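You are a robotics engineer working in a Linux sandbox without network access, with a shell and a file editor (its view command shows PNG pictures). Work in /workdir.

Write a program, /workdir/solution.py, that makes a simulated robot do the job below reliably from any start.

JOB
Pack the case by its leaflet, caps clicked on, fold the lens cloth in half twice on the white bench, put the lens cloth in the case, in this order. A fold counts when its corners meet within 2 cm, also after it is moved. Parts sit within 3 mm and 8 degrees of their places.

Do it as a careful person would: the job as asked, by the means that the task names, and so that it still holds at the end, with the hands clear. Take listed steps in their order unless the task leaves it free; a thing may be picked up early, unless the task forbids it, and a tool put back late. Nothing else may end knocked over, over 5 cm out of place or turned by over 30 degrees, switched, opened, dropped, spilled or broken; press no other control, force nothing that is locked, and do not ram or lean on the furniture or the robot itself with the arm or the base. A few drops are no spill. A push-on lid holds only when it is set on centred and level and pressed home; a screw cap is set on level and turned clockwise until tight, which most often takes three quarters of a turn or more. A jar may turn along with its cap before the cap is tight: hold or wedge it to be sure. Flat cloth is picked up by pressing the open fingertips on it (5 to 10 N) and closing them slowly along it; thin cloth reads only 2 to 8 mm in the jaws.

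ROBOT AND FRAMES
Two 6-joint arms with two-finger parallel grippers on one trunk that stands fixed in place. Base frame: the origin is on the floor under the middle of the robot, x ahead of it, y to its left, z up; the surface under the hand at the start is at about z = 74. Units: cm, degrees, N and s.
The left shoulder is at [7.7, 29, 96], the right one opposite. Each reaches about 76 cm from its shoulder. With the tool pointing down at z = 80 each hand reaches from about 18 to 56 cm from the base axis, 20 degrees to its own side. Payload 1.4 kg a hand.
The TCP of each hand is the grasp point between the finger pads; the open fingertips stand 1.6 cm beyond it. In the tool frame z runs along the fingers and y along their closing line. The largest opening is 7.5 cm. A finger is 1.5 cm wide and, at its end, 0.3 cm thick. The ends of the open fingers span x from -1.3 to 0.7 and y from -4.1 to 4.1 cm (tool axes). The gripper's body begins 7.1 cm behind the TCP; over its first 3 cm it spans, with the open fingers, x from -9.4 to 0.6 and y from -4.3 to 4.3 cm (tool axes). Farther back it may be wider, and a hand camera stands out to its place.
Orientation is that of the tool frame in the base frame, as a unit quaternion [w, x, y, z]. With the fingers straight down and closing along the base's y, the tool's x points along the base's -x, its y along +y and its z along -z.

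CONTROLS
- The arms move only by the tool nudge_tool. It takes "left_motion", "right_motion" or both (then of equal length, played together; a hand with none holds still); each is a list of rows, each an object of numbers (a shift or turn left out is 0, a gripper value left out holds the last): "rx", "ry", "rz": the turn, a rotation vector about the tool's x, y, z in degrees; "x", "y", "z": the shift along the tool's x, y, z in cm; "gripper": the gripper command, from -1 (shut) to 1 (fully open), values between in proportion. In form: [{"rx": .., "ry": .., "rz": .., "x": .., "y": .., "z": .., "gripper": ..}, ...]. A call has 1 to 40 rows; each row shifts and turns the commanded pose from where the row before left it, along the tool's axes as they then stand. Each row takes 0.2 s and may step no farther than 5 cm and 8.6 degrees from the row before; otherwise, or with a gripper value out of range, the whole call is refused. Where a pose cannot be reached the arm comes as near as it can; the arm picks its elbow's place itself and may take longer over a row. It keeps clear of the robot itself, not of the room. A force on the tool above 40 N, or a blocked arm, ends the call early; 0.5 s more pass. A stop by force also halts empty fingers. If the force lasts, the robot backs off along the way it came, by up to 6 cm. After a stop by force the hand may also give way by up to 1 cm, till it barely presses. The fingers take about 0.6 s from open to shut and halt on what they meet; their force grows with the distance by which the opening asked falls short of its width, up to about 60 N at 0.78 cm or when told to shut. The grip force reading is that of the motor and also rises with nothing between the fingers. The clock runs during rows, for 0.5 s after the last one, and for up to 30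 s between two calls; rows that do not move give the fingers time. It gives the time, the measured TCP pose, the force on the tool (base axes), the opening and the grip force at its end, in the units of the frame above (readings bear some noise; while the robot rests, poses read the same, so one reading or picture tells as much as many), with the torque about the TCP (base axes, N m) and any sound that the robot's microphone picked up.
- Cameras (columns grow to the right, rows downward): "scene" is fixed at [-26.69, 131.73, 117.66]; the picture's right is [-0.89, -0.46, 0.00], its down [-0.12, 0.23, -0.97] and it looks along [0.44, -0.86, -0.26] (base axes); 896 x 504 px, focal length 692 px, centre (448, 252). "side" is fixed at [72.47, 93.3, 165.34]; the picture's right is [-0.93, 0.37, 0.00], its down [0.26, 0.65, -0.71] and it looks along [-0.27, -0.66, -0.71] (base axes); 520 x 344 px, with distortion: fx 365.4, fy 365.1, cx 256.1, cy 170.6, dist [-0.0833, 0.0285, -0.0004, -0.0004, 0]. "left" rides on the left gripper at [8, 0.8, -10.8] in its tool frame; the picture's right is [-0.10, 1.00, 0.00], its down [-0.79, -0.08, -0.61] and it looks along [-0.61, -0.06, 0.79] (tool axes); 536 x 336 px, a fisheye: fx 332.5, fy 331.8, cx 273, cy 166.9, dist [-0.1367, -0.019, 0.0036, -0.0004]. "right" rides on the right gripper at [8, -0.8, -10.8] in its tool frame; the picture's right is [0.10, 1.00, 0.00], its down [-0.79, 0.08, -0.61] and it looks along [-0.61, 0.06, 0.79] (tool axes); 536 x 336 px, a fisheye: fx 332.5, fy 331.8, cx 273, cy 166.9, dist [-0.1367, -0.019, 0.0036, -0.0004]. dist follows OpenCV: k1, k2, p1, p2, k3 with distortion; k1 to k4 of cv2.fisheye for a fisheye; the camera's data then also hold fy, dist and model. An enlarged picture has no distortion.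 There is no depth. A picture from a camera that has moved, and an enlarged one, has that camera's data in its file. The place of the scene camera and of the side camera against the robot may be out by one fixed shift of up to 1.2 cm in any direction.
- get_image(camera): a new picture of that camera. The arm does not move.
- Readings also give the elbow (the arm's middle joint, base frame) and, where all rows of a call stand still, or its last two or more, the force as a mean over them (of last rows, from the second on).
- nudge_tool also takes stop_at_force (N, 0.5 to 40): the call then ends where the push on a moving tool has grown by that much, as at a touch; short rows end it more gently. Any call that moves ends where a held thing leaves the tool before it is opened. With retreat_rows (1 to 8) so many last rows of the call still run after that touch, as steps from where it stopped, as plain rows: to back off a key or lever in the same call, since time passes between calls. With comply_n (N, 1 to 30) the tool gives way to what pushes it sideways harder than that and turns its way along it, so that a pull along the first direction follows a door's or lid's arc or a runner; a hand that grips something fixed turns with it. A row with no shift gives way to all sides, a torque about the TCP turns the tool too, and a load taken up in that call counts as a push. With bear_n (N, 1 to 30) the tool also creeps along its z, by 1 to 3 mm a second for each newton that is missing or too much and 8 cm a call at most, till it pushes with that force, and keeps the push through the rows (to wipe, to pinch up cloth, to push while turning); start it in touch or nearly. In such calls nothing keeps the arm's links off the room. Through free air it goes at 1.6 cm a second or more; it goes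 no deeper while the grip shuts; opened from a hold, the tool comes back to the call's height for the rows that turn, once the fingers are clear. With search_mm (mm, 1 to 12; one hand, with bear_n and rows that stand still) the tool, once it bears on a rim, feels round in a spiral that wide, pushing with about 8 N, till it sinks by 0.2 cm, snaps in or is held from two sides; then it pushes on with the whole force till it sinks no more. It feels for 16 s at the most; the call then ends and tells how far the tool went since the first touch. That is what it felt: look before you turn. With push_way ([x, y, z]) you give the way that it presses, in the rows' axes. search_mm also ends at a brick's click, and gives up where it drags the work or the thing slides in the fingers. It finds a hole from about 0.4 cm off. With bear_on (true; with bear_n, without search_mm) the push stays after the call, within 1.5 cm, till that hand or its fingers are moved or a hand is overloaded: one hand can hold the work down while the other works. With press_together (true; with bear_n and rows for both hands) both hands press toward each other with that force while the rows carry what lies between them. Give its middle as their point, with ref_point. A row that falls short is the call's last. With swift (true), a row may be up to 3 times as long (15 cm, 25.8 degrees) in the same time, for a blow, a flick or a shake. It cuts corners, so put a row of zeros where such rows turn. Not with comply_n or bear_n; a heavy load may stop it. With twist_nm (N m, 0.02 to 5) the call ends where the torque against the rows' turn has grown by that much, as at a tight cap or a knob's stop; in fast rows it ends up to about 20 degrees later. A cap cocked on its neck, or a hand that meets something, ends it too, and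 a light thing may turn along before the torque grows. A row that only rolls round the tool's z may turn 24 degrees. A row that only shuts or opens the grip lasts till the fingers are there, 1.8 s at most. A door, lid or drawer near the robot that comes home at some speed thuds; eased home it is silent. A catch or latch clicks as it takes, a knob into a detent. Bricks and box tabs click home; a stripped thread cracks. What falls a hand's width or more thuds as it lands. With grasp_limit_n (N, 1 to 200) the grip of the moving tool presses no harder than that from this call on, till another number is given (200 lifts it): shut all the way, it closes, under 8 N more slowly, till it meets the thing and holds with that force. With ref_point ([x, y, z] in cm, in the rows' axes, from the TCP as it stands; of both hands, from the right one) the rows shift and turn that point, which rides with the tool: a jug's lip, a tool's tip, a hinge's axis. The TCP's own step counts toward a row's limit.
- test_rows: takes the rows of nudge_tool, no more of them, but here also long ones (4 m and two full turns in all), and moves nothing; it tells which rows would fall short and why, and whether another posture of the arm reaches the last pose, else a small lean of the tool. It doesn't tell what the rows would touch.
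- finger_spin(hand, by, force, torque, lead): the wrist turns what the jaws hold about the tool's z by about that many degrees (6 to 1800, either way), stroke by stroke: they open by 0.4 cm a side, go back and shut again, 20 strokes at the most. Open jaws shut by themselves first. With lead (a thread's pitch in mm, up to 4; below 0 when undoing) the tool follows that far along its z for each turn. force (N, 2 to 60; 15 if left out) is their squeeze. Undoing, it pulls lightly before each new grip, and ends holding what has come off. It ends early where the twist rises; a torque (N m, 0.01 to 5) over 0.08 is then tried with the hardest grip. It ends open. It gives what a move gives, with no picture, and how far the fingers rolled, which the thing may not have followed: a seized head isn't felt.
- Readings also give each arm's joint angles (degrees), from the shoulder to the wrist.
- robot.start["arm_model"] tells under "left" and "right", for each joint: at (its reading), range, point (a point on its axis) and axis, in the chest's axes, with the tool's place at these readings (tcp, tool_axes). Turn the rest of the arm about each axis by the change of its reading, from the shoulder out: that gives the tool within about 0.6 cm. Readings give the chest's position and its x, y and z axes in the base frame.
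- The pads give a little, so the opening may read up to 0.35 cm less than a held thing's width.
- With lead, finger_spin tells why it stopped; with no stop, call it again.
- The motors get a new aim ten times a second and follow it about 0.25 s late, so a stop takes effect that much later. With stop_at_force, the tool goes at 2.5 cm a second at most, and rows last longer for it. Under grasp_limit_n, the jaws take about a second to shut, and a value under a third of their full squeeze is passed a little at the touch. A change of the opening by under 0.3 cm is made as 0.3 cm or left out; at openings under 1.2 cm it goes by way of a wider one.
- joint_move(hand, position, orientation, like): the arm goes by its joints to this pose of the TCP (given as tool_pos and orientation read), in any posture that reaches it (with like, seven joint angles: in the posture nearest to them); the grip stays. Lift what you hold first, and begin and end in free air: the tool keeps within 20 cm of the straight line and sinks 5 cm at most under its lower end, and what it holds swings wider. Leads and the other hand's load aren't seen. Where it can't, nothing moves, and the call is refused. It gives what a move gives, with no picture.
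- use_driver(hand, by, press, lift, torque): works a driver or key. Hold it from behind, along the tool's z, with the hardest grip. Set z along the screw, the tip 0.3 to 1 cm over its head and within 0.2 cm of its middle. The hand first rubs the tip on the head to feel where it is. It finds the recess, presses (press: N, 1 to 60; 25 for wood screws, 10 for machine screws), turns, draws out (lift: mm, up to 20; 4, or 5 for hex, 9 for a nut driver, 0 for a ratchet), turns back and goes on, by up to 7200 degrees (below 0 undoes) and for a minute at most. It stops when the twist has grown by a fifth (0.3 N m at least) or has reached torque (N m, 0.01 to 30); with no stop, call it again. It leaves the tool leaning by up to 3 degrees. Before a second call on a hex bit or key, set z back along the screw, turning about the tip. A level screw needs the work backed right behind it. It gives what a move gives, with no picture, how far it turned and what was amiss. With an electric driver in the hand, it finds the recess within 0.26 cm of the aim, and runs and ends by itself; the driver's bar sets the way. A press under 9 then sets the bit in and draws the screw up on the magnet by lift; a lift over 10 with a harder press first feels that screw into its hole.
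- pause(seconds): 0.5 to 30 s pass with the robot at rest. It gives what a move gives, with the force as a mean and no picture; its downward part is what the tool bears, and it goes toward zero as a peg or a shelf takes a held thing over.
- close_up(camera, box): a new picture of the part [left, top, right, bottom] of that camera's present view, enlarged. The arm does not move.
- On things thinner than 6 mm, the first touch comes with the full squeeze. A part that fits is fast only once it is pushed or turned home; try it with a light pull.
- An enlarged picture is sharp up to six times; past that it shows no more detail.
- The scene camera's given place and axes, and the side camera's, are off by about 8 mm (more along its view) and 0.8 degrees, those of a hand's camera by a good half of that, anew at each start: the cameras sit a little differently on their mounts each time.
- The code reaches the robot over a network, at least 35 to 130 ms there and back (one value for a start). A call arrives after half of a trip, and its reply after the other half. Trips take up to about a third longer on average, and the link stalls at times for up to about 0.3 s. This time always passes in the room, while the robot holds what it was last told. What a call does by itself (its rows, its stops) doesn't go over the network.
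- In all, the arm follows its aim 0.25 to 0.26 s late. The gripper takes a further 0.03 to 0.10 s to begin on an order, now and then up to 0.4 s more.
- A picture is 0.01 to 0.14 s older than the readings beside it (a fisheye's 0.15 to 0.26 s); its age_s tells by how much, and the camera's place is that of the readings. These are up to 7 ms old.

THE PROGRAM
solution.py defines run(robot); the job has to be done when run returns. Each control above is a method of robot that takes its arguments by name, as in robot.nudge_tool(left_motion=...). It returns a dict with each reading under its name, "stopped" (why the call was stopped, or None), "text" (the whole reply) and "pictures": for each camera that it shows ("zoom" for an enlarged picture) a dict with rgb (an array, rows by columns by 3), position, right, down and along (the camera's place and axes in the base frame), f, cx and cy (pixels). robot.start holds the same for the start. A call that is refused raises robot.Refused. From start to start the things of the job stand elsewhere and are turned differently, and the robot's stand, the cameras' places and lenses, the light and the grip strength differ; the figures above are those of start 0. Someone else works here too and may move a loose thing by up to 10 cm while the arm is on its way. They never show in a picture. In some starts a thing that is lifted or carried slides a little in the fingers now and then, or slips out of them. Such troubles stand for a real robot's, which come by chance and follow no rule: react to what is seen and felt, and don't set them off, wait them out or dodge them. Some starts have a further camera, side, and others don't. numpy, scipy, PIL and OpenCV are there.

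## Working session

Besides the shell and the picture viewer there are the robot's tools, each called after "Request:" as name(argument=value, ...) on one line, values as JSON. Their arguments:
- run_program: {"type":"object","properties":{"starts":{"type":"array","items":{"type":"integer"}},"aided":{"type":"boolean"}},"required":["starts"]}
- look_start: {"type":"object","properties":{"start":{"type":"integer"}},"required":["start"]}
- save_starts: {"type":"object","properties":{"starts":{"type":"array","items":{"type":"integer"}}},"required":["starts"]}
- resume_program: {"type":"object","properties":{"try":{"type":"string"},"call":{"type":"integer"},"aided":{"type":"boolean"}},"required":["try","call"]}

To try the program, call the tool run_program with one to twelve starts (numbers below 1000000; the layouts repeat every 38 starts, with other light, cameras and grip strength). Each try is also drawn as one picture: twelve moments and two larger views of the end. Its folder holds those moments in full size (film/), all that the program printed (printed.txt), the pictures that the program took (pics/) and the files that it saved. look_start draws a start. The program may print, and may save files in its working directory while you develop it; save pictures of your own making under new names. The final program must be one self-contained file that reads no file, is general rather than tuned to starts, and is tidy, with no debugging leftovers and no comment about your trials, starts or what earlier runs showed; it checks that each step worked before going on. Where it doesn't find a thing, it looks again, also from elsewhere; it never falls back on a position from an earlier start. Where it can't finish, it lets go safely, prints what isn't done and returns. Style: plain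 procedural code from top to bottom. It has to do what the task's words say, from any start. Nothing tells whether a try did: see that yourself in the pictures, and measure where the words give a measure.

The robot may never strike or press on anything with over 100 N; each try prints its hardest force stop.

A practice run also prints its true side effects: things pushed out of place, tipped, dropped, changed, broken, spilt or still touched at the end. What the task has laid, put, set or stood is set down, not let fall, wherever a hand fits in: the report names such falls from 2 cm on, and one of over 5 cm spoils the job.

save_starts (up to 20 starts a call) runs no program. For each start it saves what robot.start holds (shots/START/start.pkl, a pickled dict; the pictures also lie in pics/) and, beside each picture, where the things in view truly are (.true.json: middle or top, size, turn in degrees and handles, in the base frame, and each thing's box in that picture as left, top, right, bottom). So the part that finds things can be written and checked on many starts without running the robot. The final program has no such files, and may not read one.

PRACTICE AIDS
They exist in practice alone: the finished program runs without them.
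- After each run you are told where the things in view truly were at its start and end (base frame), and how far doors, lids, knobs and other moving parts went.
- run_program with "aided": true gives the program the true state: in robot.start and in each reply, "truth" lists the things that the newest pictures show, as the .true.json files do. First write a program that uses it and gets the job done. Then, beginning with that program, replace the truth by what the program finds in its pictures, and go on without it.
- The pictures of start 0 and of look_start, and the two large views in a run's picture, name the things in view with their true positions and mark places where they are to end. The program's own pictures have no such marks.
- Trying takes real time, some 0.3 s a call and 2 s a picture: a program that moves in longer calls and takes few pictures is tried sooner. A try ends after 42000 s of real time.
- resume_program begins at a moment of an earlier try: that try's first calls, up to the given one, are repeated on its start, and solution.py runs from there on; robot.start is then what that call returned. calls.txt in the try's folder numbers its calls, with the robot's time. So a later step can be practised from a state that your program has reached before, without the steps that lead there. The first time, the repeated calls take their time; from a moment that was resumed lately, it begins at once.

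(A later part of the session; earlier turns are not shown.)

```bash
cd /workdir/dev; cat p8.py
```

```text
# ---------------------------------------------------------------- handling the cloth

TIP = shift(.7, 0, 1.6)     # the corner of the fingertips that meets the bench
INSET = 1.2                 # how far from the cloth's side the fingertips pinch
LEANS = np.array([(turn, pitch, roll) for turn in range(-36, 37, 12) for pitch in range(-15, 46, 10)
                  for roll in range(-45, 61, 15)], float)
UPRIGHT = LEANS[(LEANS[:, 2] == 0) & (LEANS[:, 1] > 0)]
BIAS = {True: dict(left=.15, right=.15), False: dict(left=.3, right=.3)}
NO_WAY = 50                 # the cost of what cannot be done
# Ways of the fingertips: distance to the side on which the cloth comes to lie, and height.
HOVER = np.array([(0, 0), (0, 7)])
LIFT = np.array([(0, 0), (0, 15.5)])
LAY = np.array([(20, 14.5), (19, 12.2), (14, 10.3), (9, 7), (5, 3.5), (0, 1.2)])


def leaning(points, yaw, leans):
    """Tool poses with the fingertips at the points, for each lean (turn, pitch and roll) from the yaw."""
    turn, pitch, roll = np.reshape(leans, (-1, 3)).T
    R = Rotation.from_euler('ZXY', np.c_[yaw + turn, roll, 180 - pitch], degrees=True).as_matrix()
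    poses = np.tile(np.eye(4), np.shape(points)[:-1] + (len(R), 1, 1))
    poses[..., :3, :3], poses[..., :3, 3] = R, np.asarray(points)[..., None, :] - R @ TIP[:3, 3]
    return poses


def way_points(places, line, side, way):
    """The points of a way that ends at each of the places; side is 1 on the left of the line and -1 on its right."""
    xy = np.reshape(places, (-1, 1, 2)) + side * way[:, :1] * direction(line + 90)
    return np.dstack([xy, np.broadcast_to(BENCH + way[:, 1], xy.shape[:2])])


def lean_costs(hand, points, yaw, leans, liked=(0, 15, 0), fence=(0, np.inf)):
    """What each lean costs at each point; much if out of reach, in the way of things, or beyond the fence.

    The fence keeps the hands apart. It is given by its bearing and its distance from the fingertips.
    """
    hull = hand_points(5)[::2] - TIP[:3, 3]
    cloud = hull[hull[:, 2] < -3] @ leaning(np.zeros(3), yaw, leans)[:, :3, :3].transpose(0, 2, 1)
    room = joint_room(hand, leaning(points, yaw, leans))
    free = (room > -8) & ((cloud[..., :2] @ direction(fence[0])).max(1) < fence[1])
    index = np.nonzero(free)
    cloud = points[index[:-1]][:, None] + cloud[index[-1]]
    free[index] = (on_map(W['floor'], cloud) < cloud[..., 2] - 1).all(1)
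    return (3 * np.exp(-np.maximum(room, -8) / 3) + NO_WAY * (room < 0) + 9 * NO_WAY * ~free
            + (((leans - liked) / (25, 50, 45)) ** 2).sum(1))


def line_ends(middles, line, span):
    """Place, yaw and fence of each hand on a line: far apart both face along it, close together they face each other."""
    left, right = (middles + s * span / 2 * direction(line) for s in (1, -1))
    if span > 20:
        return {'right': (right, line, (line, 7.5)), 'left': (left, line, (line + 180, span - 9))}
    return {'right': (right, line, (line, span / 2 - .6)), 'left': (left, line + 180, (line + 180, span / 2 - .6))}


def lean_pair(point, line, span, liked):
    """The cost and the poses of the best leans for both hands around a point, with each wrist clear of the other arm."""
    costs, poses, wrists = [], [], []
    for hand, (place, yaw, fence) in line_ends(point[:2], line, span).items():
        cost = lean_costs(hand, np.r_[place, point[2]][None], yaw, LEANS, liked[hand], fence)[0]
        good = cost.argsort()[:120]
        costs.append(cost[good])
        poses.append(leaning(np.r_[place, point[2]], yaw, LEANS[good]))
        wrists.append((poses[-1] @ [-4.4, 0, -16.6, 1])[:, :2])
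    gaps = []
    for wrist, other, shoulder in ((wrists[0][:, None], wrists[1], (6, 30)), (wrists[1], wrists[0][:, None], (6, -30))):
        arm = other - shoulder
        share = np.clip(((wrist - shoulder) * arm).sum(-1) / (arm * arm).sum(-1), 0, 1)
        gaps.append(norm(wrist - shoulder - share[..., None] * arm))
    cost = costs[0][:, None] + costs[1] + np.exp(np.minimum(17.5 - np.minimum(*gaps), 6))
    i, j = np.unravel_index(cost.argmin(), cost.shape)
    return cost[i, j], {'right': poses[0][i], 'left': poses[1][j]}


def both_cost(middles, line, span, way):
    """For each middle the cost of having both hands upright on the line, at the heights of the way."""
    return sum(lean_costs(hand, way_points(places, line, 1, way), yaw, UPRIGHT, fence=fence).mean(1).min(-1)
               for hand, (places, yaw, fence) in line_ends(middles, line, span).items())


def lay_cost(end, line, span, side):
    """The cost of drawing the hanging cloth down till the fingertips are around the end."""
    return np.mean([lean_pair(point, line, span, dict.fromkeys(SIDE, (0, 25, 0)))[0]
                    for point in way_points(end, line, side, LAY[[0, 3, -1]])[0]])


def free_places(line, width, length, step=2.0):
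    """Middles at which such a rectangle lies on the bench, clear of all things."""
    middles = grid_points(np.arange(W['front'] + 6, 62, step), np.arange(-40, 40, step))[:, :2]
    ground = spots((middles[:, None], line, width, length), *grid_points(*[np.linspace(-1, 1, 15)] * 2).T[:2])
    return middles[((on_map(W['floor'], ground) == BENCH) & (ground[..., 0] > W['front'])).all(1)]


def cheapest(options, what):
    """The rest of the option whose first entry, its cost, is the lowest."""
    best = min(options, key=lambda option: option[0], default=[np.inf])
    note(('cost', what, round(best[0], 1)))
    if best[0] > NO_WAY / 3:
        raise Trouble('there is no way to ' + what)
    return best[1:]


def fingertips(hand):
    return (tool_now(hand) @ TIP)[:3, 3]


def set_all_fingers(hands, widths):
    return send({hand: [joints_for(hand, W['command'][hand])] * len(widths) for hand in hands}, widths)


def bear_down(hand, force):
    for _ in range(3):
        height = fingertips(hand)[2]
        press(hand, TIP, force)
        if height - fingertips(hand)[2] < .6:
            break


def pinch(downs, width, force):
    """Presses each hand's open fingertips on the cloth at its pose and closes them along it; gives the thinnest hold."""
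    for hand, down in downs.items():
        glide(hand, shift(z=.8) @ down, 1.5, width)
        settle(hand, shift(z=.8) @ down, within=(.2, .2, .4, .7, .7, 3))
        glide(hand, shift(z=-.2) @ down, .4)
        bear_down(hand, force)
        W['squeeze'][hand] = 200
    if not set_all_fingers(downs, np.r_[np.arange(width, 1.2, -.35), 0, 0]):
        for hand in downs:
            press(hand, TIP, force)
        set_all_fingers(downs, [0, 0])
    for hand in downs:
        press(hand, TIP, 0)
    return min(map(opening, downs))


def unpinch(hands, width, force):
    """Opens the fingers, on the cloth with the force so that its ridge is spread flat, and lifts them off."""
    for hand in hands if force else ():
        bear_down(hand, force)
    set_all_fingers(hands, np.r_[np.arange(1.3, width, .4), width, width])
    follow({hand: path_to(tool_now(hand), shift(z=6) @ tool_now(hand), 1.5, least=6)[:6] for hand in hands})


def slide(piece, goal, goal_line):
    """Draws the flat cloth over the bench under both fingertips, till its middle lies at the goal."""
    middle, line, width, length = piece
    steps = np.linspace(0, 1, 3 + int(max(norm(goal - middle), abs(goal_line - line) / 3) / 1.5))
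    frames = np.array([pose(rot([0, 0, line - 90 + k * (goal_line - line)]), [*(middle + k * (goal - middle)), BENCH])
                       for k in steps])
    options = []
    for x, y, _ in grid_points(np.array([-1, 0, 1]) * (length / 2 - 5), np.array([-1, 0, 1]) * (width / 2 - 5.5)):
        way = apply(frames[-1], [x, y, 0]) - apply(frames[0], [x, y, 0])
        lead = unit(way) @ (apply(frames[0], [x, y, 0]) - frames[0][:3, 3])
        for hand in SIDE:
            for yaw in range(-180, 180, 30):
                for pitch in (5, 20, 35):
                    poses = frames @ tool([x, y, 0], yaw, pitch) @ inv(TIP)
                    room, cloud = joint_room(hand, poses).min(), placed_points(poses, hand_points(6)[::2])
                    if room > 2 and (on_map(W['floor'], cloud) < cloud[..., 2] + 1).all():
                        options.append((-norm(way) - lead + pitch / 10 + 20 / room, hand, poses))
    hand, poses = cheapest(options, 'slide the cloth into reach')
    use(hand)
    travel(hand, shift(z=2) @ poses[0], 6)
    settle(hand, shift(z=.6) @ poses[0], within=(.5, .5, .4, .6, .6, 5))
    follow({hand: [poses[0]] * 8 + list(poses)}, bear_n=3)
    lag = (poses[-1] @ TIP)[:2, 3] - fingertips(hand)[:2]       # the soft wrist stays behind by about as much each time
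    follow({hand: path_to(tool_now(hand), shift(*lag) @ poses[-1], least=8)}, bear_n=3)
    glide(hand, shift(z=4) @ tool_now(hand), 1.5)


def bring_near(piece):
    """Slides the flat cloth to where both hands reach the ends of its midline; tells whether that was needed."""
    middle, line, width, length = piece
    now, options = both_cost(middle, line, width - 2 * INSET, HOVER)[0], []
    for goal_line in range(70, 111, 10):
        middles = free_places(goal_line, width - 1, length - 1, 1.5)
        cost = both_cost(middles, goal_line, width - 2 * INSET, HOVER) + norm(middles - middle) / 40
        options += [(c + abs(goal_line - line) / 100, m, goal_line) for c, m in zip(cost, middles)]
    goal, goal_line = cheapest(options + [(now - .8, middle, line)], 'reach the cloth with both hands')
    if goal is not middle:
        slide(piece, goal, goal_line)
    return goal is not middle


# ---------------------------------------------------------------- folding

def aim(hand, place, yaw, lean, outward, inset, corners, bias):
    """Looks down on a place at the cloth's side and gives the pose for a pinch there, midway between two corners.

    outward is the bearing of that side, and each corner is given by its place and the bearing in which it points.
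    """
    down, out, along = leaning(np.r_[place, BENCH], yaw, lean)[0], direction(outward), direction(outward + 90)
    for height in (7, 12, 17):
        travel(hand, shift(z=height) @ down, 1.5)
        view = look(hand)
        seen = [see_corner(view, *corner, 0) for corner in corners]
        edge = see_edge(view, place + inset * out - 2.5 * along, 5 * along, -out)
        if all(s is not None for s in seen + [edge]):
            break
    first, second = seen if all(s is not None for s in seen) else [corner[0] for corner in corners]
    across = unit(second - first)
    offset = np.linalg.solve([across, -out], [across @ ((first + second) / 2 - place) + bias, edge or 0])
    note(('aim', hand, height, *seen, offset @ np.c_[across, -out]))
    return shift(*offset) @ down


def move_line(point, line, span, liked):
    """Brings the fingertips of both hands together onto a line around a point; tells whether they still hold the cloth."""
    left, right = fingertips('left'), fingertips('right')
    start, start_line, ways = (left + right) / 2, bearing(left - right), {hand: [tool_now(hand)] for hand in SIDE}
    for k in np.linspace(0, 1, 2 + int(max(norm(point - start) / 6, abs(line - start_line) / 15)))[1:]:
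        cost, poses = lean_pair(start + k * (point - start), start_line + k * (line - start_line), span, liked)
        note(('pair', cost))
        for hand, way in paths_to({hand: way[-1] for hand, way in ways.items()}, poses, 1.5, 4).items():
            ways[hand] += way
    return follow({hand: way[1:] for hand, way in ways.items()}) and min(map(opening, SIDE)) > .06


def plan_strip(piece):
    """Where the fingertips end the first fold, and on what line, so that both hands reach the strip for the second."""
    middle, line, width, length = piece
    options = []
    for goal_line in range(-20, 31, 10):
        middles = free_places(goal_line, width + 1, length / 2 + 3)
        again = both_cost(middles, goal_line + 90, length / 2 - 1.8, HOVER) + norm(middles - middle) / 100
        for i in again.argsort()[:12]:
            end = middles[i] - (length / 4 - 2.3) * direction(goal_line + 90)
            options.append((again[i] + lay_cost(end, goal_line, width - 2 * INSET, 1) + abs(goal_line) / 100, end, goal_line))
    return cheapest(options, 'lay down the folded cloth')


def plan_packet(piece):
    """Where the fingertips end the second fold, and on what line: near the robot, with the crease toward it."""
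    middle, line, width, length = piece
    middles, options = free_places(90, width + 3, length / 2 + 10), []
    ends = middles - [length / 4 + 1.7, 0]
    cost = both_cost(ends, 90, width - 1.8, HOVER) + norm(ends - [W['front'], W['scene']['case'][1, 3]]) / 15
    for i in cost.argsort()[:15]:
        options.append((cost[i] + lay_cost(ends[i], 90, width - 1.8, -1), ends[i], 90))
    return cheapest(options, 'lay down the twice folded cloth')


def fold(piece, insets, goal, goal_line, side):
    """Lifts the cloth by both ends of its midline, so that the halves hang together, and draws it down flat."""
    middle, line, width, length = piece
    leans, downs = {}, {}
    park('left')
    centre = middle + (insets['right'] - insets['left']) / 2 * direction(line)
    for hand, (place, yaw, fence) in line_ends(centre, line, width - sum(insets.values())).items():
        leans[hand] = UPRIGHT[lean_costs(hand, way_points(place, 0, 1, HOVER), yaw, UPRIGHT, fence=fence)[0].sum(0).argmin()]
        end = SIDE[hand] if width > 20 else 1
        corners = [(spots(piece, k, end), line + end * 90 - 90 + k * end * -45) for k in (side, -side)]
        downs[hand] = aim(hand, place, yaw, leans[hand], fence[0] + 180, insets[hand], corners, BIAS[width > 20][hand])
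    downs = vary(downs)
    note(('fold', goal, goal_line, side, *leans.values()))
    if pinch(downs, 4.2, 8) < .08:
        raise Trouble('the hands did not get the cloth')
    note('pinched')
    left, right = fingertips('left'), fingertips('right')
    moves = [((left + right) / 2 + [0, 0, LIFT[1, 1]], bearing(left - right))]
    for point, line in moves + [(point, goal_line) for point in way_points(goal, goal_line, side, LAY)[0]]:
        if not move_line(point, line, norm(left - right) - .3, leans):
            raise Trouble('the cloth slipped from the fingers')
        note('step%d' % (point[2] - BENCH))
    unpinch(SIDE, 3.5, 0)
    note('rel')
    park('right')
    W['active'] = 'left'
    return goal + side * (length / 4 - 2.3) * direction(goal_line + 90), goal_line + 90, length / 2, width


# ---------------------------------------------------------------- bringing the folded cloth into the case

NIP = 2.5       # how far from the closed corner the fingertips pinch
TRAIL = 10.0    # how far behind the fingertips lies the point about which the dragged cloth turns
LANE = -21.0    # the x, in the case's frame, along which it passes the case


def drag_way(place, course, reach):
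    """Points of the fingertips and courses that draw the cloth along the front of the case and slantwise into the bay.

    The cloth's middle is reach behind the fingertips.
    """
    case = W['scene']['case']
    slant = direction(45)
    pivot = apply(inv(case), np.r_[place - TRAIL * direction(course), BENCH])[:2]
    stations = [(LANE, min(pivot[1] - 8, CASE_HALF[1] + 12)), BAY_MIDDLE + LANE * slant / slant[0],
                BAY_MIDDLE - (TRAIL - reach) * slant]
    stations = stations[2 if pivot[1] - pivot[0] < BAY_MIDDLE[1] + 4 else 1 if pivot[1] < CASE_HALF[1] + 14 else 0:]
    pivots, courses = [pivot], [course - bearing(case[:, 0])]
    for station in stations:
        turn = (bearing(station - pivots[-1]) - courses[-1] + 180) % 360 - 180
        swing, run = 1 + int(abs(turn) / 9), 1 + int(norm(station - pivots[-1]) / 2)
        pivots += [pivots[-1]] * swing + list(np.linspace(pivots[-1], station, run + 1)[1:])
        courses += list(courses[-1] + turn * np.minimum(np.arange(1, swing + run + 1) / swing, 1))
    xy = np.array(pivots) + TRAIL * direction(np.array(courses))
    outside = (abs(xy) - CASE_HALF).max(1)
    heights = np.interp(outside, [4, 8], [CASE_RIM + 1.5, 1.6])
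    return apply(case, np.c_[xy, heights]), np.array(courses) + bearing(case[:, 0])


def plan_drag(points, courses):
    """The hand, its pose for the pinch and its poses along as much of the way as is best done with one hold."""
    holds = []
    for hand in SIDE:
        for flip in (0, 180):
            along = np.array([lean_costs(hand, p[None], c + flip, LEANS, (0, 20, 0))[0] for p, c in zip(points, courses)])
            take = np.array([lean_costs(hand, way_points(p[:2], 0, 1, HOVER), c + flip, UPRIGHT, (0, 20, 0))[0].mean(0)
                             for p, c in zip(points, courses)]) + (UPRIGHT[:, 0] / 12) ** 2 + 9 * (points[:, 2:] > BENCH + 2)
            holds.append((hand, flip, along, take))
    rest = np.zeros(len(points))
    for i in range(len(points) - 2, -1, -1):
        options = [(2 + take[i].min() + np.maximum.accumulate(along[i:].min(1))[1:] + rest[i + 1:], hand, flip, along, take)
                   for hand, flip, along, take in holds]
        cost, hand, flip, along, take = min(options, key=lambda option: option[0].min())
        rest[i] = cost.min()
    cheapest([(rest[0] - 4,)], 'bring the cloth to the case')
    poses = [leaning(p, c + flip, LEANS[k])[0] for p, c, k in zip(points[:cost.argmin() + 2], courses, along.argmin(1))]
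    return hand, leaning(np.r_[points[0, :2], BENCH], courses[0] + flip, UPRIGHT[take[0].argmin()])[0], poses


def stow(piece, course):
    """Draws the folded cloth by its closed corner, which points along the course, into the bay."""
    for _ in range(4):
        middle, line, width, length = piece
        reach = np.hypot(width, length) / 2 - NIP
        place = middle + reach * direction(course)
        points, courses = drag_way(place, course, reach)
        hand, down, poses = plan_drag(points, courses)
        note(('drag', hand, place, course, heading(down), len(poses), len(points)))
        use(hand)
        travel(hand, shift(z=7) @ down, 6)
        seen = see_corner(look(hand), place, course, NIP)
        down = down if seen is None else shift(*(seen - place)) @ down
        if pinch({hand: down}, 6, 5) < .1:
            raise Trouble('the hand did not get the cloth')
        note('nipped')
        way = sum((path_to(A, B, 1.5, 5) for A, B in zip([tool_now(hand)] + poses[1:], poses[1:])), [])
        for i in range(0, len(way), 12):
            if not follow({hand: way[i:i + 12]}) or opening(hand) < .08:
                raise Trouble('the cloth slipped from the fingers')
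            note('dragged')
        glide(hand, shift(z=BENCH + 1.2 - fingertips(hand)[2]) @ tool_now(hand), .6)
        course = courses[len(poses) - 1]
        piece = fingertips(hand)[:2] - reach * direction(course), course + 45, width, length
        unpinch([hand], 4.5, 0)
        note('left')
        if len(poses) == len(points):
            return piece
        piece = rectangle(see_cloth(hand, piece)[0], course + 45)
        course = piece[1] - 45
```

```bash
cd /workdir/dev; cat p7.py; cat dbg.py cx.py rx.py y0.py y2.py
```

```text
# ---------------------------------------------------------------- seeing the cloth

CELL = .25
MAP_X, MAP_Y = np.arange(10, 95, CELL), np.arange(-55, 75, CELL)


def direction(angle):
    return np.stack([np.cos(np.radians(angle)), np.sin(np.radians(angle))], -1)


def bearing(v):
    return np.degrees(np.arctan2(v[1], v[0]))


def top_view(views, z=BENCH + .15):
    """The bench seen from above, put together from the views, and where any of them shows it."""
    places = grid_points(MAP_X, MAP_Y, z)
    total, sight = np.zeros((len(places), 3)), np.zeros(len(places))
    for view in views:
        pixels, eye = project(view, places), view['camera'][:3, 3] - places
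        weight = usable(view, pixels) * (30 * eye[:, 2] / norm(eye) ** 2) ** 6
        total += sample(view['image'], pixels) * weight[:, None]
        sight += weight
    return (total / (sight[:, None] + 1e-12)).reshape(len(MAP_X), len(MAP_Y), 3), sight.reshape(len(MAP_X), -1) > .003


def yellowness(colours):
    """1 for the cloth and 0 for the bench, in light and in shade."""
    red, green, blue = np.moveaxis(colours, -1, 0)
    return np.clip((1 - blue / (green + 1e-3)) / .55, 0, 1) * (green > .7 * red) * (red > .95 * green) * (red > .25)


def find_front(views):
    """The x at which the bench begins."""
    image, seen = top_view(views, BENCH)
    pale = (image.min(2) > .55) & (image.min(2) > .8 * image.max(2)) | (yellowness(image) > .5)
    span = abs(MAP_Y - W['scene']['case'][1, 3] - 10) < 40
    off = ((seen & ~pale)[:, span].sum(1) >= .7 * seen[:, span].sum(1))
    nearest = min(T[0, 3] for T in W['scene'].values())
    return MAP_X[off & (MAP_X < nearest)].max(initial=17) + 1


def cloth_outline(views):
    """Points around the largest yellow patch, and the share of them that border on something seen."""
    image, seen = top_view(views)
    yellow = (seen & (yellowness(image) > .5)).astype(np.uint8)
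    contours = cv2.findContours(cv2.morphologyEx(yellow, cv2.MORPH_OPEN, np.ones((3, 3))), cv2.RETR_EXTERNAL,
                                cv2.CHAIN_APPROX_NONE)[0]
    if not contours:
        return np.zeros((0, 2)), 0
    columns, rows = max(contours, key=cv2.contourArea)[:, 0].T
    return np.c_[MAP_X[rows], MAP_Y[columns]], cv2.erode(seen.astype(np.uint8), np.ones((5, 5)))[rows, columns].mean()


def rectangle(outline, line=90):
    """The smallest rectangle around the points: middle, the axis nearest to the line, width along it, and length."""
    (x, y), sizes, angle = cv2.minAreaRect(outline.astype(np.float32))
    k = round((line - angle) / 90)
    return np.array([x, y]), angle + 90 * k, sizes[k % 2] - .5, sizes[1 - k % 2] - .5


def spots(piece, ahead, across):
    """Points of a rectangle, by shares of its half length and half width."""
    middle, line, width, length = piece
    return (middle + np.multiply.outer(ahead, direction(line - 90)) * length / 2
            + np.multiply.outer(across, direction(line)) * width / 2)


def see_cloth(hand, piece):
    """Looks at the cloth, which is thought to be this rectangle, till all of its outline is seen."""
    views, need = [], np.ones(8)
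    targets = np.c_[spots(piece, [-1, -1, -1, 0, 1, 1, 1, 0], [-1, 0, 1, 1, 1, 0, -1, -1]), np.full(8, BENCH)]
    for _ in range(4):
        _, T, worth = best_view([hand], targets, need)
        use(hand)
        travel(hand, T, FULL_OPEN)
        views.append(look(hand))
        need = need * (1 - .8 * worth)
        outline, whole = cloth_outline(views)
        if whole > .99:
            break
    return outline, views


def see_edge(view, start, along, inward):
    """How far inward of the stretch from start to start + along the view shows an edge of the cloth, or None."""
    across = np.arange(-3, 3.01, .05)
    places = start + np.linspace(0, 1, 15)[:, None, None] * along + across[:, None] * inward
    pixels = project(view, np.dstack([places, np.full(places.shape[:2], BENCH + .15)]))
    yellow, seen = yellowness(sample(view['image'], pixels)), usable(view, pixels)
    steps = np.where(seen[:, 12:] & seen[:, :-12], yellow[:, 12:] - yellow[:, :-12], 0)
    found = [np.average(across[6:-6], weights=np.maximum(s - .7 * s.max(), 0)) for s in steps if s.max() > .5]
    return np.median(found) if len(found) > 3 else None


def see_corner(view, place, course, depth):
    """The middle of the cloth at the depth behind its corner, which is near the place and points along the course.

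    None if the corner is not in plain sight.
    """
    ahead, aside = np.arange(-4, 4 + depth, .05), np.arange(-3 - depth, 3.01 + depth, .05)
    places = place + ahead[:, None, None] * direction(course) + aside[:, None] * direction(course + 90)
    pixels = project(view, np.dstack([places, np.full(places.shape[:2], BENCH + .15 + depth / 5)]))
    seen = usable(view, pixels)
    yellow = (yellowness(sample(view['image'], pixels)) > .5) & seen
    row = np.flatnonzero(yellow.sum(1) > 8).max(initial=0)
    if not 20 * depth < row < len(ahead) - 10 or yellow[row, [0, -1]].any():
        return None
    if not seen[norm(places - places[row, yellow[row]].mean(0)) < .8].all():
        return None
    row -= round(20 * depth)
    return places[row, yellow[row]].mean(0) if yellow[row].any() else None




import pickle,os,time,traceback,inspect,sys
np.set_printoptions(precision=2,suppress=True,linewidth=180)
LOG=open('log.txt','w');VIEWS=[];CALLS=[]
def log(*a): print(*a,file=LOG,flush=True)
def begin(robot):
    W.update({'robot':robot,'reply':robot.start,'scene':{},'offset':{h:np.zeros(6) for h in SIDE},'drift':{h:np.zeros(3) for h in SIDE},'mount':{h:np.eye(4) for h in SIDE},'command':{},'sag':{h:np.zeros(6) for h in SIDE},'squeeze':{h:200 for h in SIDE},'heard':'','last view':{},'open view':{},'active':None})
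def pack_view(v):
    v={k:a for k,a in v.items() if k not in('free','hulls')};v['image']=cv2.imencode('.png',(v['image']*v['white']).round().astype(np.uint8))[1];return v
def who(k=2): return sys._getframe(k).f_code.co_name
_make_view=make_view
def make_view(*a):
    v=_make_view(*a);v['id']=len(VIEWS);v['scene']=dict(W['scene']);v['n']=len(CALLS);VIEWS.append(pack_view(v));CALLS.append(None);return v
_call=call
def call(tool_name,**a):
    r=_call(tool_name,**a);CALLS.append({k:v for k,v in r.items() if k not in('pictures','truth')})
    extra=[l for l in r['text'].split('\n') if l.strip() and not l.startswith(('left_','right_','chest','time_s','left joints allow','right joints allow','stops so far'))]
    if r['stopped'] or extra: log('   !',len(CALLS),r['stopped'],' '.join(extra)[:200])
    return r
_fit=fit
def fit(views,name,guess,spread,reaches):
    r=_fit(views,name,guess,spread,reaches)
    if who() not in('see_case','align','find_parts'): log(f'   fit v{views[0].get("id")} {name} {r[1]:.2f} {r[2]}',between(guess,r[0]),who(3 if who()=='see_part' else 2))
    return r
_settle=settle
def settle(hand,goal,grip=np.eye(4),*a,**k):
    n=len(CALLS);ok=_settle(hand,goal,grip,*a,**k);log('   settle',ok,len(CALLS)-n,miss_of(hand,goal,grip));return ok
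_plan_move=plan_move
def plan_move(name,goal):
    r=_plan_move(name,goal);log(len(CALLS),W['reply']['time_s'],'PLAN',name,r[0],'pitch',heading(r[1])[1].round(),'z',r[1][2,3].round(1),r[2],r[3],'' if r[4] is goal else r[4][:3,3]);return r
_see_held=see_held
def see_held(hand,name,grip,goal_from):
    g,goal=_see_held(hand,name,grip,goal_from);P=tool_now(hand)@g;log('   held-goal',P[:3,3]-goal[:3,3],'tilt',np.degrees(P[:2,2]),np.degrees(goal[:2,2]),who());return g,goal
_rise_over=rise_over
def rise_over(hand,*a):
    r=_rise_over(hand,*a);log('   rise',round(r,2),'w',opening(hand),W['reply'][hand+'_gripper_force']);return r
def dump():
    pickle.dump((VIEWS,{k:W[k] for k in W if k in('scene','offset','mount','drift','cloth','edge')},CALLS),open('d.pkl','wb'))
import glob
START=int(os.getcwd().split('start')[-1]) if 'start' in os.getcwd() else 0
def save(tag,im): cv2.imwrite(f'z{len(glob.glob("z*.png")):02d}_{tag}.png',im)
def true_cloth(tag=None,pic=False):
    r=W['robot'].get_image(camera='scene');t=[t for t in r.get('truth',[]) if t['name']=='lens cloth']
    if not t: return None
    c=np.array(t[0]['own_corners'])
    if tag: log(tag,c.round(1).tolist(),'open',t[0]['lies_open'],'top',t[0]['top_z'],'gaps',np.array([norm(c[i]-c[i-1]) for i in range(4)]).round(1))
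    if pic:
        p=r['pictures']['scene'];e=np.r_[c.mean(0)[:2],79]-p['position'];u=p['cx']+p['f']*(e@p['right'])/(e@p['along']);v=p['cy']+p['f']*(e@p['down'])/(e@p['along']);u=int(np.clip(u,130,766));v=int(np.clip(v,80,424))
        save(tag,W['robot'].close_up(camera='scene',box=[u-130,v-80,u+130,v+80])['pictures']['zoom']['rgb'][...,::-1])
    return c
def shot(tag,hand):
    v=look(hand);save(tag+hand[0],(v['image']*v['white']).clip(0,255).astype(np.uint8)[:,60:480,::-1]);return v
def topdump(tag,views,outline):
    im,seen=top_view(views);im=(im[...,::-1]*190).clip(0,255).astype(np.uint8);c=outline.mean(0);i,j=int((c[0]-10)/CELL),int((c[1]+55)/CELL)
    im=np.pad(im,((90,90),(90,90),(0,0)))[i+20:i+160,j+20:j+160][::-1,::-1];save(tag,cv2.resize(im,None,fx=2,fy=2))
    R=rectangle(outline);log(tag,'rect',R[0],np.array(R[1:]),len(views))
def spread(tag,pic=False):
    c=true_cloth(None if not pic else tag,pic);d=norm(c[:,None]-c[None]);log('  ',tag,'adj',np.array([d[i,i-1] for i in range(4)]).round(1),'diag',round(d[0,2],1),round(d[1,3],1),'mean',c.mean(0).round(1));return c
def resume(robot,run):
    begin(robot);_,S,_=pickle.load(open(f'/workdir/runs/{run}/d.pkl','rb'));W.update(S);W['front']=W['scene']['case'][0,3]-28.3
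    for h in SIDE: anchor(h,read_pose(h))
    for h in SIDE:
        if opening(h)>7: W['open view'][h]=look(h)
def state(tag,hands=SIDE,pic=False):
    true_cloth(tag,pic);log('   tips',*[fingertips(h) for h in hands],*[opening(h) for h in hands],*[np.array(W['reply'][h+'_wrist_force']) for h in hands])
def note(tag): pass
FR={};H=['left']
def uv(tag,pic=False):
    r=true_cloth();c=r[:,:2]-FR['o'];d=norm(r[:,None]-r[None])
    if pic: scenepic(tag,(r.mean(0)+fingertips(H[0]))/2)
    t=fingertips(H[0]);log(f'{tag:8s} u',(c@FR['u']).round(1),'v',(c@FR['v']).round(1),'z',(r[:,2]-74).round(1),'max',d.max().round(1),'w',opening(H[0]),'tip',np.r_[(t[:2]-FR['o'])@np.c_[FR['u'],FR['v']],t[2]-74].round(1));return r
def scenepic(tag,at,cam=None,half=(110,95)):
    cam=cam or ('side' if 'side' in W['robot'].start.get('pictures',{}) and 0 else 'scene')
    p=W['robot'].get_image(camera=cam)['pictures'][cam];e=at-p['position'];u=p['cx']+p['f']*(e@p['right'])/(e@p['along']);v=p['cy']+p['f']*(e@p['down'])/(e@p['along']);h,w=p['rgb'].shape[:2];a,b=half;u=int(np.clip(u,a,w-a));v=int(np.clip(v,b,h-b))
    save(tag,W['robot'].close_up(camera=cam,box=[u-a,v-b,u+a,v+b])['pictures']['zoom']['rgb'][...,::-1])
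def zoom(tag,r=7,back=2,hand=None):
    hand=hand or H[0];v=look(hand);z=close_look(v,apply(tool_now(hand),[back,0,1.0]),r);save(tag,(z['image']*z['white']).clip(0,255).astype(np.uint8)[...,::-1])
def touch(hand,down,force):
    glide(hand,shift(z=1.2)@down,1.5);settle(hand,shift(z=1.2)@down,within=(.2,.2,.4,.7,.7,3));glide(hand,shift(z=-.2)@down,.4);bear_down(hand,force);W['squeeze'][hand]=200
def sweep(hand,C,widths,offsets):
    return send({hand:[joints_for(hand,shift(*o)@C) for o in offsets]},widths)
FR={};H=['right'];V={};MOCK=os.getcwd().startswith('/tmp/mock')
def uv(tag,pic=False):
    r=true_cloth()
    if r is None: log(tag,'no truth');return
    c=r[:,:2]-r[:,:2].mean(0);d=norm(r[:,None]-r[None]);u=FR['u'];v=FR['v']
    if FR.get('follow'): u=unit(fingertips(W['active'])[:2]-r[:,:2].mean(0));v=np.array([-u[1],u[0]]);tag+=' %4d'%bearing(u)
    if pic: scenepic(tag,r.mean(0)+[0,0,5 if r[:,2].mean()>76 else 2],half=(90,80))
    log(f'{tag:12s} u',(c@u).round(1),'v',(c@v).round(1),'z',(r[:,2]-74).round(1),'max',d.max().round(1) if d.max()<15 else np.array([d[0,3],d[1,2]]).round(1),'w',opening('left'),opening('right'),len(CALLS));return r
def note(tag):
    if type(tag)==tuple:
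        if tag[0] in('fold','drag','cost') or tag[0]=='pair' and tag[1]>6: log(*tag)
    elif 'u' in FR:
        if tag in('pinched','step15','rel','nipped','dragged','left'): uv(tag)
        if tag=='pinched' and FR.get('second'): zoom('E',7,0,'left')
        if tag=='nipped': zoom('O',8,0,W['active'])
def vary(downs): return downs
def packet(P,tag,hand='left'):
    o,views=see_cloth(hand,P);Q=rectangle(o,P[1]);topdump(tag,views,o)
    return P if MOCK else Q
```

```bash
cd /workdir/dev; cat x24.py; echo ------; cat x25.py; echo -----; cat x22.py; echo ----; cat t64.py; cat last.sh; cat ed.py
```

```text
TR={}
def note(tag):
    if type(tag)==tuple:
        if tag[0] in('fold','drag','cost') or tag[0]=='pair' and tag[1]>6: log(*tag)
    elif tag in('pinched','step15','rel','nipped','left'):
        TR[FR['k'],tag]=uv(tag)
def tagged(tag,hand,pts,r=3.5):
    n=len(VIEWS);v=look(hand)
    for p in pts:
        p=np.r_[p[:2],74.1]
        if in_picture(v,project(v,p)): close_look(v,p,r)
    c=TR[FR['k'],tag]=true_cloth()
    for w in VIEWS[n:]: w.update(tag=(FR['k'],tag),truth=c,tips={h:tool_now(h) for h in SIDE})
def aim(hand, place, yaw, lean, outward, inset, corners, bias):
    down, out, along = leaning(np.r_[place, BENCH], yaw, lean)[0], direction(outward), direction(outward + 90)
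    travel(hand, shift(z=7) @ down, 1.5)
    view = look(hand);VIEWS[-1].update(tag=(FR['k'],'hover '+hand),truth=true_cloth())
    seen = [see_corner(view, *corner, 0) for corner in corners]
    edge = see_edge(view, place + inset * out - 2.5 * along, 5 * along, -out)
    first, second = seen if all(s is not None for s in seen) else [corner[0] for corner in corners]
    across = unit(second - first)
    offset = np.linalg.solve([across, -out], [across @ ((first + second) / 2 - place) + bias, edge or 0])
    log('aim', hand, *seen, offset @ np.c_[across, -out])
    return shift(*offset) @ down
def land(hand,down,width,force):
    glide(hand, shift(z=.8) @ down, 1.5, width)
    settle(hand, shift(z=.8) @ down, within=(.2, .2, .4, .7, .7, 3));a=fingertips(hand)
    glide(hand, shift(z=-.2) @ down, .4);b=fingertips(hand);c0=true_cloth()
    bear_down(hand, force);c1=true_cloth()
    W['squeeze'][hand] = 200;g=(down@TIP)[:3,3];log('  land',hand,a-g,b-g,fingertips(hand)-g,'cloth moved',(c1-c0)[:,:2].ravel().round(1))
def fold(piece, insets, goal, goal_line, side):
    middle, line, width, length = piece
    leans, downs = {}, {}
    park('left')
    centre = middle + (insets['right'] - insets['left']) / 2 * direction(line)
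    ends=line_ends(centre, line, width - sum(insets.values()));allc=spots(piece,[1,-1,-1,1],[1,1,-1,-1])
    for hand, (place, yaw, fence) in ends.items():
        leans[hand] = UPRIGHT[lean_costs(hand, way_points(place, 0, 1, HOVER), yaw, UPRIGHT, fence=fence)[0].sum(0).argmin()]
        end = SIDE[hand] if width > 20 else 1
        corners = [(spots(piece, k, end), line + end * 90 - 90 + k * end * -45) for k in (side, -side)]
        if hand=='left':
            for back,pitch in ((3,10),(3,20),(0,20),(0,30)):
                T=tool(np.r_[place+back*direction(line),BENCH+(16 if width>20 else 12)],line-180,pitch)
                if joint_room(hand,T)>2: travel(hand,T,7.5);tagged('watch right',hand,list(allc)+[fingertips('right')]);break
        downs[hand] = aim(hand, place, yaw, leans[hand], fence[0] + 180, insets[hand], corners, 0)
        land(hand,downs[hand],4.2,8)
        tagged('own '+hand,hand,[c[0] for c in corners])
    tagged('watch left','right',list(allc)+[fingertips('left')])
    log('fold', piece, goal, goal_line, side, *leans.values())
    a=[fingertips(h) for h in SIDE];c0=true_cloth()
    set_all_fingers(downs, np.r_[np.arange(4.2, 1.2, -.35), 0, 0]) or log('STOPPED')
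    log('  closed',*[fingertips(h)-p for h,p in zip(SIDE,a)],'cloth moved',(true_cloth()-c0)[:,:2].ravel().round(1))
    for hand in downs: press(hand, TIP, 0)
    note('pinched')
    left, right = fingertips('left'), fingertips('right')
    moves = [((left + right) / 2 + [0, 0, LIFT[1, 1]], bearing(left - right))]
    for point, line in moves + [(point, goal_line) for point in way_points(goal, goal_line, side, LAY)[0]]:
        if not move_line(point, line, norm(left - right) - .3, leans):
            raise Trouble('the cloth slipped from the fingers')
        note('step%d' % (point[2] - BENCH))
    unpinch(SIDE, 3.5, 0)
    note('rel')
    park('right')
    W['active'] = 'left'
    return goal + side * (length / 4 - 2.3) * direction(goal_line + 90), goal_line + 90, length / 2, width
def run(robot):
    begin(robot)
    try:
        views=survey();o,whole=cloth_outline(views);W['front']=find_front(views)
        W['floor']=floor_map(1.5);P=rectangle(o)
        for attempt in range(4):
            o,views=see_cloth('left',P);P=rectangle(o)
            if attempt==3 or not bring_near(P): break
        dump();log('FLAT call',len(CALLS),P)
        true_cloth('flat');end,line=plan_strip(P);FR.update(u=direction(line+180),v=direction(line+90),k=1)
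        Q=packet(fold(P,dict(left=1.2,right=1.2),end,line,1),'strip');dump();log('STRIP call',len(CALLS),Q)
        FR.update(u=direction(0),v=direction(90),k=2)
        Q=packet(fold(Q,dict(left=.95,right=1.2),*plan_packet(Q),-1),'packet');dump();log('PACKET call',len(CALLS),Q)
    except Exception: log(traceback.format_exc());print('FAILED',traceback.format_exc()[-100:])
    dump();pickle.dump(TR,open('tr.pkl','wb'))
------
def note(tag): pass
ALL=LEANS.copy()
def lean_of(h,line=0):
    e=Rotation.from_matrix(tool_now(h)[:3,:3]).as_euler('ZXY',degrees=True);return np.array([e[0]-line,(180-e[2]+180)%360-180,e[1]]).round()
def gaps(tag):
    c=true_cloth();v=c[:,:2]@direction(90);u=c[:,0];l,r=fingertips('left'),fingertips('right')
    log(tag,'gap %.1f %.1f shear %.1f %.1f'%(v[0]-v[3],v[1]-v[2],u[0]-u[3],u[1]-u[2]),'len',(v-[l[1],r[1],r[1],l[1]]).round(1),'out',(u-[l[0],r[0],r[0],l[0]]).round(1),'tipz %.1f %.1f span %.1f'%(l[2]-74,r[2]-74,norm(l-r)),lean_of('left'),lean_of('right'))
def run(robot):
    global LEANS
    try:
        resume(robot,'048_start23');W['floor']=floor_map(1.5);goal=np.array([45.25,15.18])
        left, right = fingertips('left'), fingertips('right');span=norm(left-right)-.3;log(span,robot.start['pictures'].keys())
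        leans=dict(right=np.array([0,35,0.]),left=np.array([0,15,0.]))
        move_line((left + right) / 2 + [0, 0, 15.5], bearing(left - right), span, leans)
        for roll,end in ((None,1.2),(45,.6)):
            LEANS=ALL;way=LAY.copy();way[-1,1]=end;pts=way_points(goal,0,1,way)[0]
            if roll: move_line(np.r_[pts[2,:2],BENCH+17],0,span,leans)
            for k,p in enumerate(pts):
                if k>=3 and roll: LEANS=ALL[ALL[:,2]==roll]
                move_line(p,0,span,leans)
                gaps('  roll %s end %.1f k %d'%(roll,end,k))
                if k>=3: scenepic('%s_%d'%(roll,k),np.r_[p[:2]+[0,5],78],half=(110,60))
                if k==5: zoom('L',8,0,'left');zoom('R',8,0,'right')
    except Exception: log(traceback.format_exc());print('FAILED',traceback.format_exc()[-100:])
-----
def run(robot):
    begin(robot)
    try:
        views=survey();o,whole=cloth_outline(views);W['front']=find_front(views)
        for name in ORDER:
            if MOCK: W['scene'][name]=goal_of(name)
            else: pack(name)
        dump();log('PACKED call',len(CALLS))
        W['floor']=floor_map(1.5);P=rectangle(o)
        for attempt in range(4):
            o,views=see_cloth('left',P);P=rectangle(o)
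            if attempt==3 or not bring_near(P): break
        true_cloth('flat');end,line=plan_strip(P);FR.update(u=direction(line+180),v=direction(line+90))
        Q=packet(fold(P,dict(left=1.2,right=1.2),end,line,1),'strip');dump();log('STRIP call',len(CALLS),Q)
        FR.update(u=direction(0),v=direction(90),second=1)
        Q=packet(fold(Q,dict(left=.6,right=1.2),*plan_packet(Q),-1),'packet');dump();log('PACKET call',len(CALLS),Q)
        FR['follow']=1
        Q=stow(Q,Q[1]+45);packet(Q,'bay','right');true_cloth('end');park('right')
    except Exception: log(traceback.format_exc());print('FAILED',traceback.format_exc()[-100:])
    dump()
----
from tv import *
def note(t): pass
VS,C=load('048_start23');W['floor']=floor_map(1.5);ALL=LEANS.copy()
def skel(hand,T):
    q=joints_for(hand,T);_,p,a=chain(hand,q)
    up=unit(np.cross(p[3]-p[2],a[2]));k=unit(p[3]-p[2])
    # knee: 6 cm offset at the elbow
    ang=np.arctan2(6,24.5);d=k*np.cos(ang)-up*np.sin(ang);knee=p[3]-24.5*d
    return dict(upper=np.linspace(p[1],p[2],10),knee=np.linspace(p[2],knee,3),fore=np.linspace(knee,p[3],10),wr=np.linspace(p[3],p[4],4),motor=np.linspace(p[5],apply(T,[-4.4,0,-8]),4),cam=apply(T,[[8,0,-11.5]]))
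def report(P):
    A,B=skel('left',P['left']),skel('right',P['right'])
    r=sorted((norm(A[a][:,None]-B[b]).min().round(1),a,b) for a in A for b in B)[:3];print('  ',[(float(d),a,b) for d,a,b in r])
pts=way_points(np.array([45.25,15.18]),0,1,LAY)[0];leans=dict(right=np.array([0,35,0.]),left=np.array([0,15,0.]))
for roll in (0,30,None):
  for k in (3,4,5):
    LEANS=ALL if roll is None else ALL[ALL[:,2]==roll]
    import tv;tv.LEANS=LEANS
    c,P=lean_pair(pts[k],0,24.6,leans);print(roll,k,round(c,1),end='');report(P)
for rl in (0,15,30,45):
  for rr in (30,45):
    P={h:leaning(np.r_[pts[5,:2]+[SIDE[h]*12.3,0],75.2],0,[0,p,r])[0] for h,p,r in (('left',20,rl),('right',30,rr))};print(rl,rr,[joint_room(h,P[h]).round() for h in P],end='');report(P)
#!/bin/bash
cd /workdir; r=$(ls runs | tail -1); grep -v -e '   fit' -e settle runs/$r/log.txt | cut -c1-200; python3 dev/zv.py ${1:-220} $r
import sys
class F:
    def __init__(s,p): s.p='/workdir/dev/'+p;s.t=open(s.p).read()
    def rep(s,a,b):
        assert s.t.count(a)==1,(s.t.count(a),a)
        s.t=s.t.replace(a,b);open(s.p,'w').write(s.t)
    def fn(s,name,new):
        a=s.t.index('def %s('%name);b=s.t.find('\n\n\n',a);b=len(s.t) if b<0 else b
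        s.t=s.t[:a]+new.strip('\n')+(s.t[b:] or '\n');open(s.p,'w').write(s.t)
    def add(s,new): s.t=s.t.rstrip('\n')+'\n\n\n'+new.strip('\n')+'\n\n\n';open(s.p,'w').write(s.t)
```

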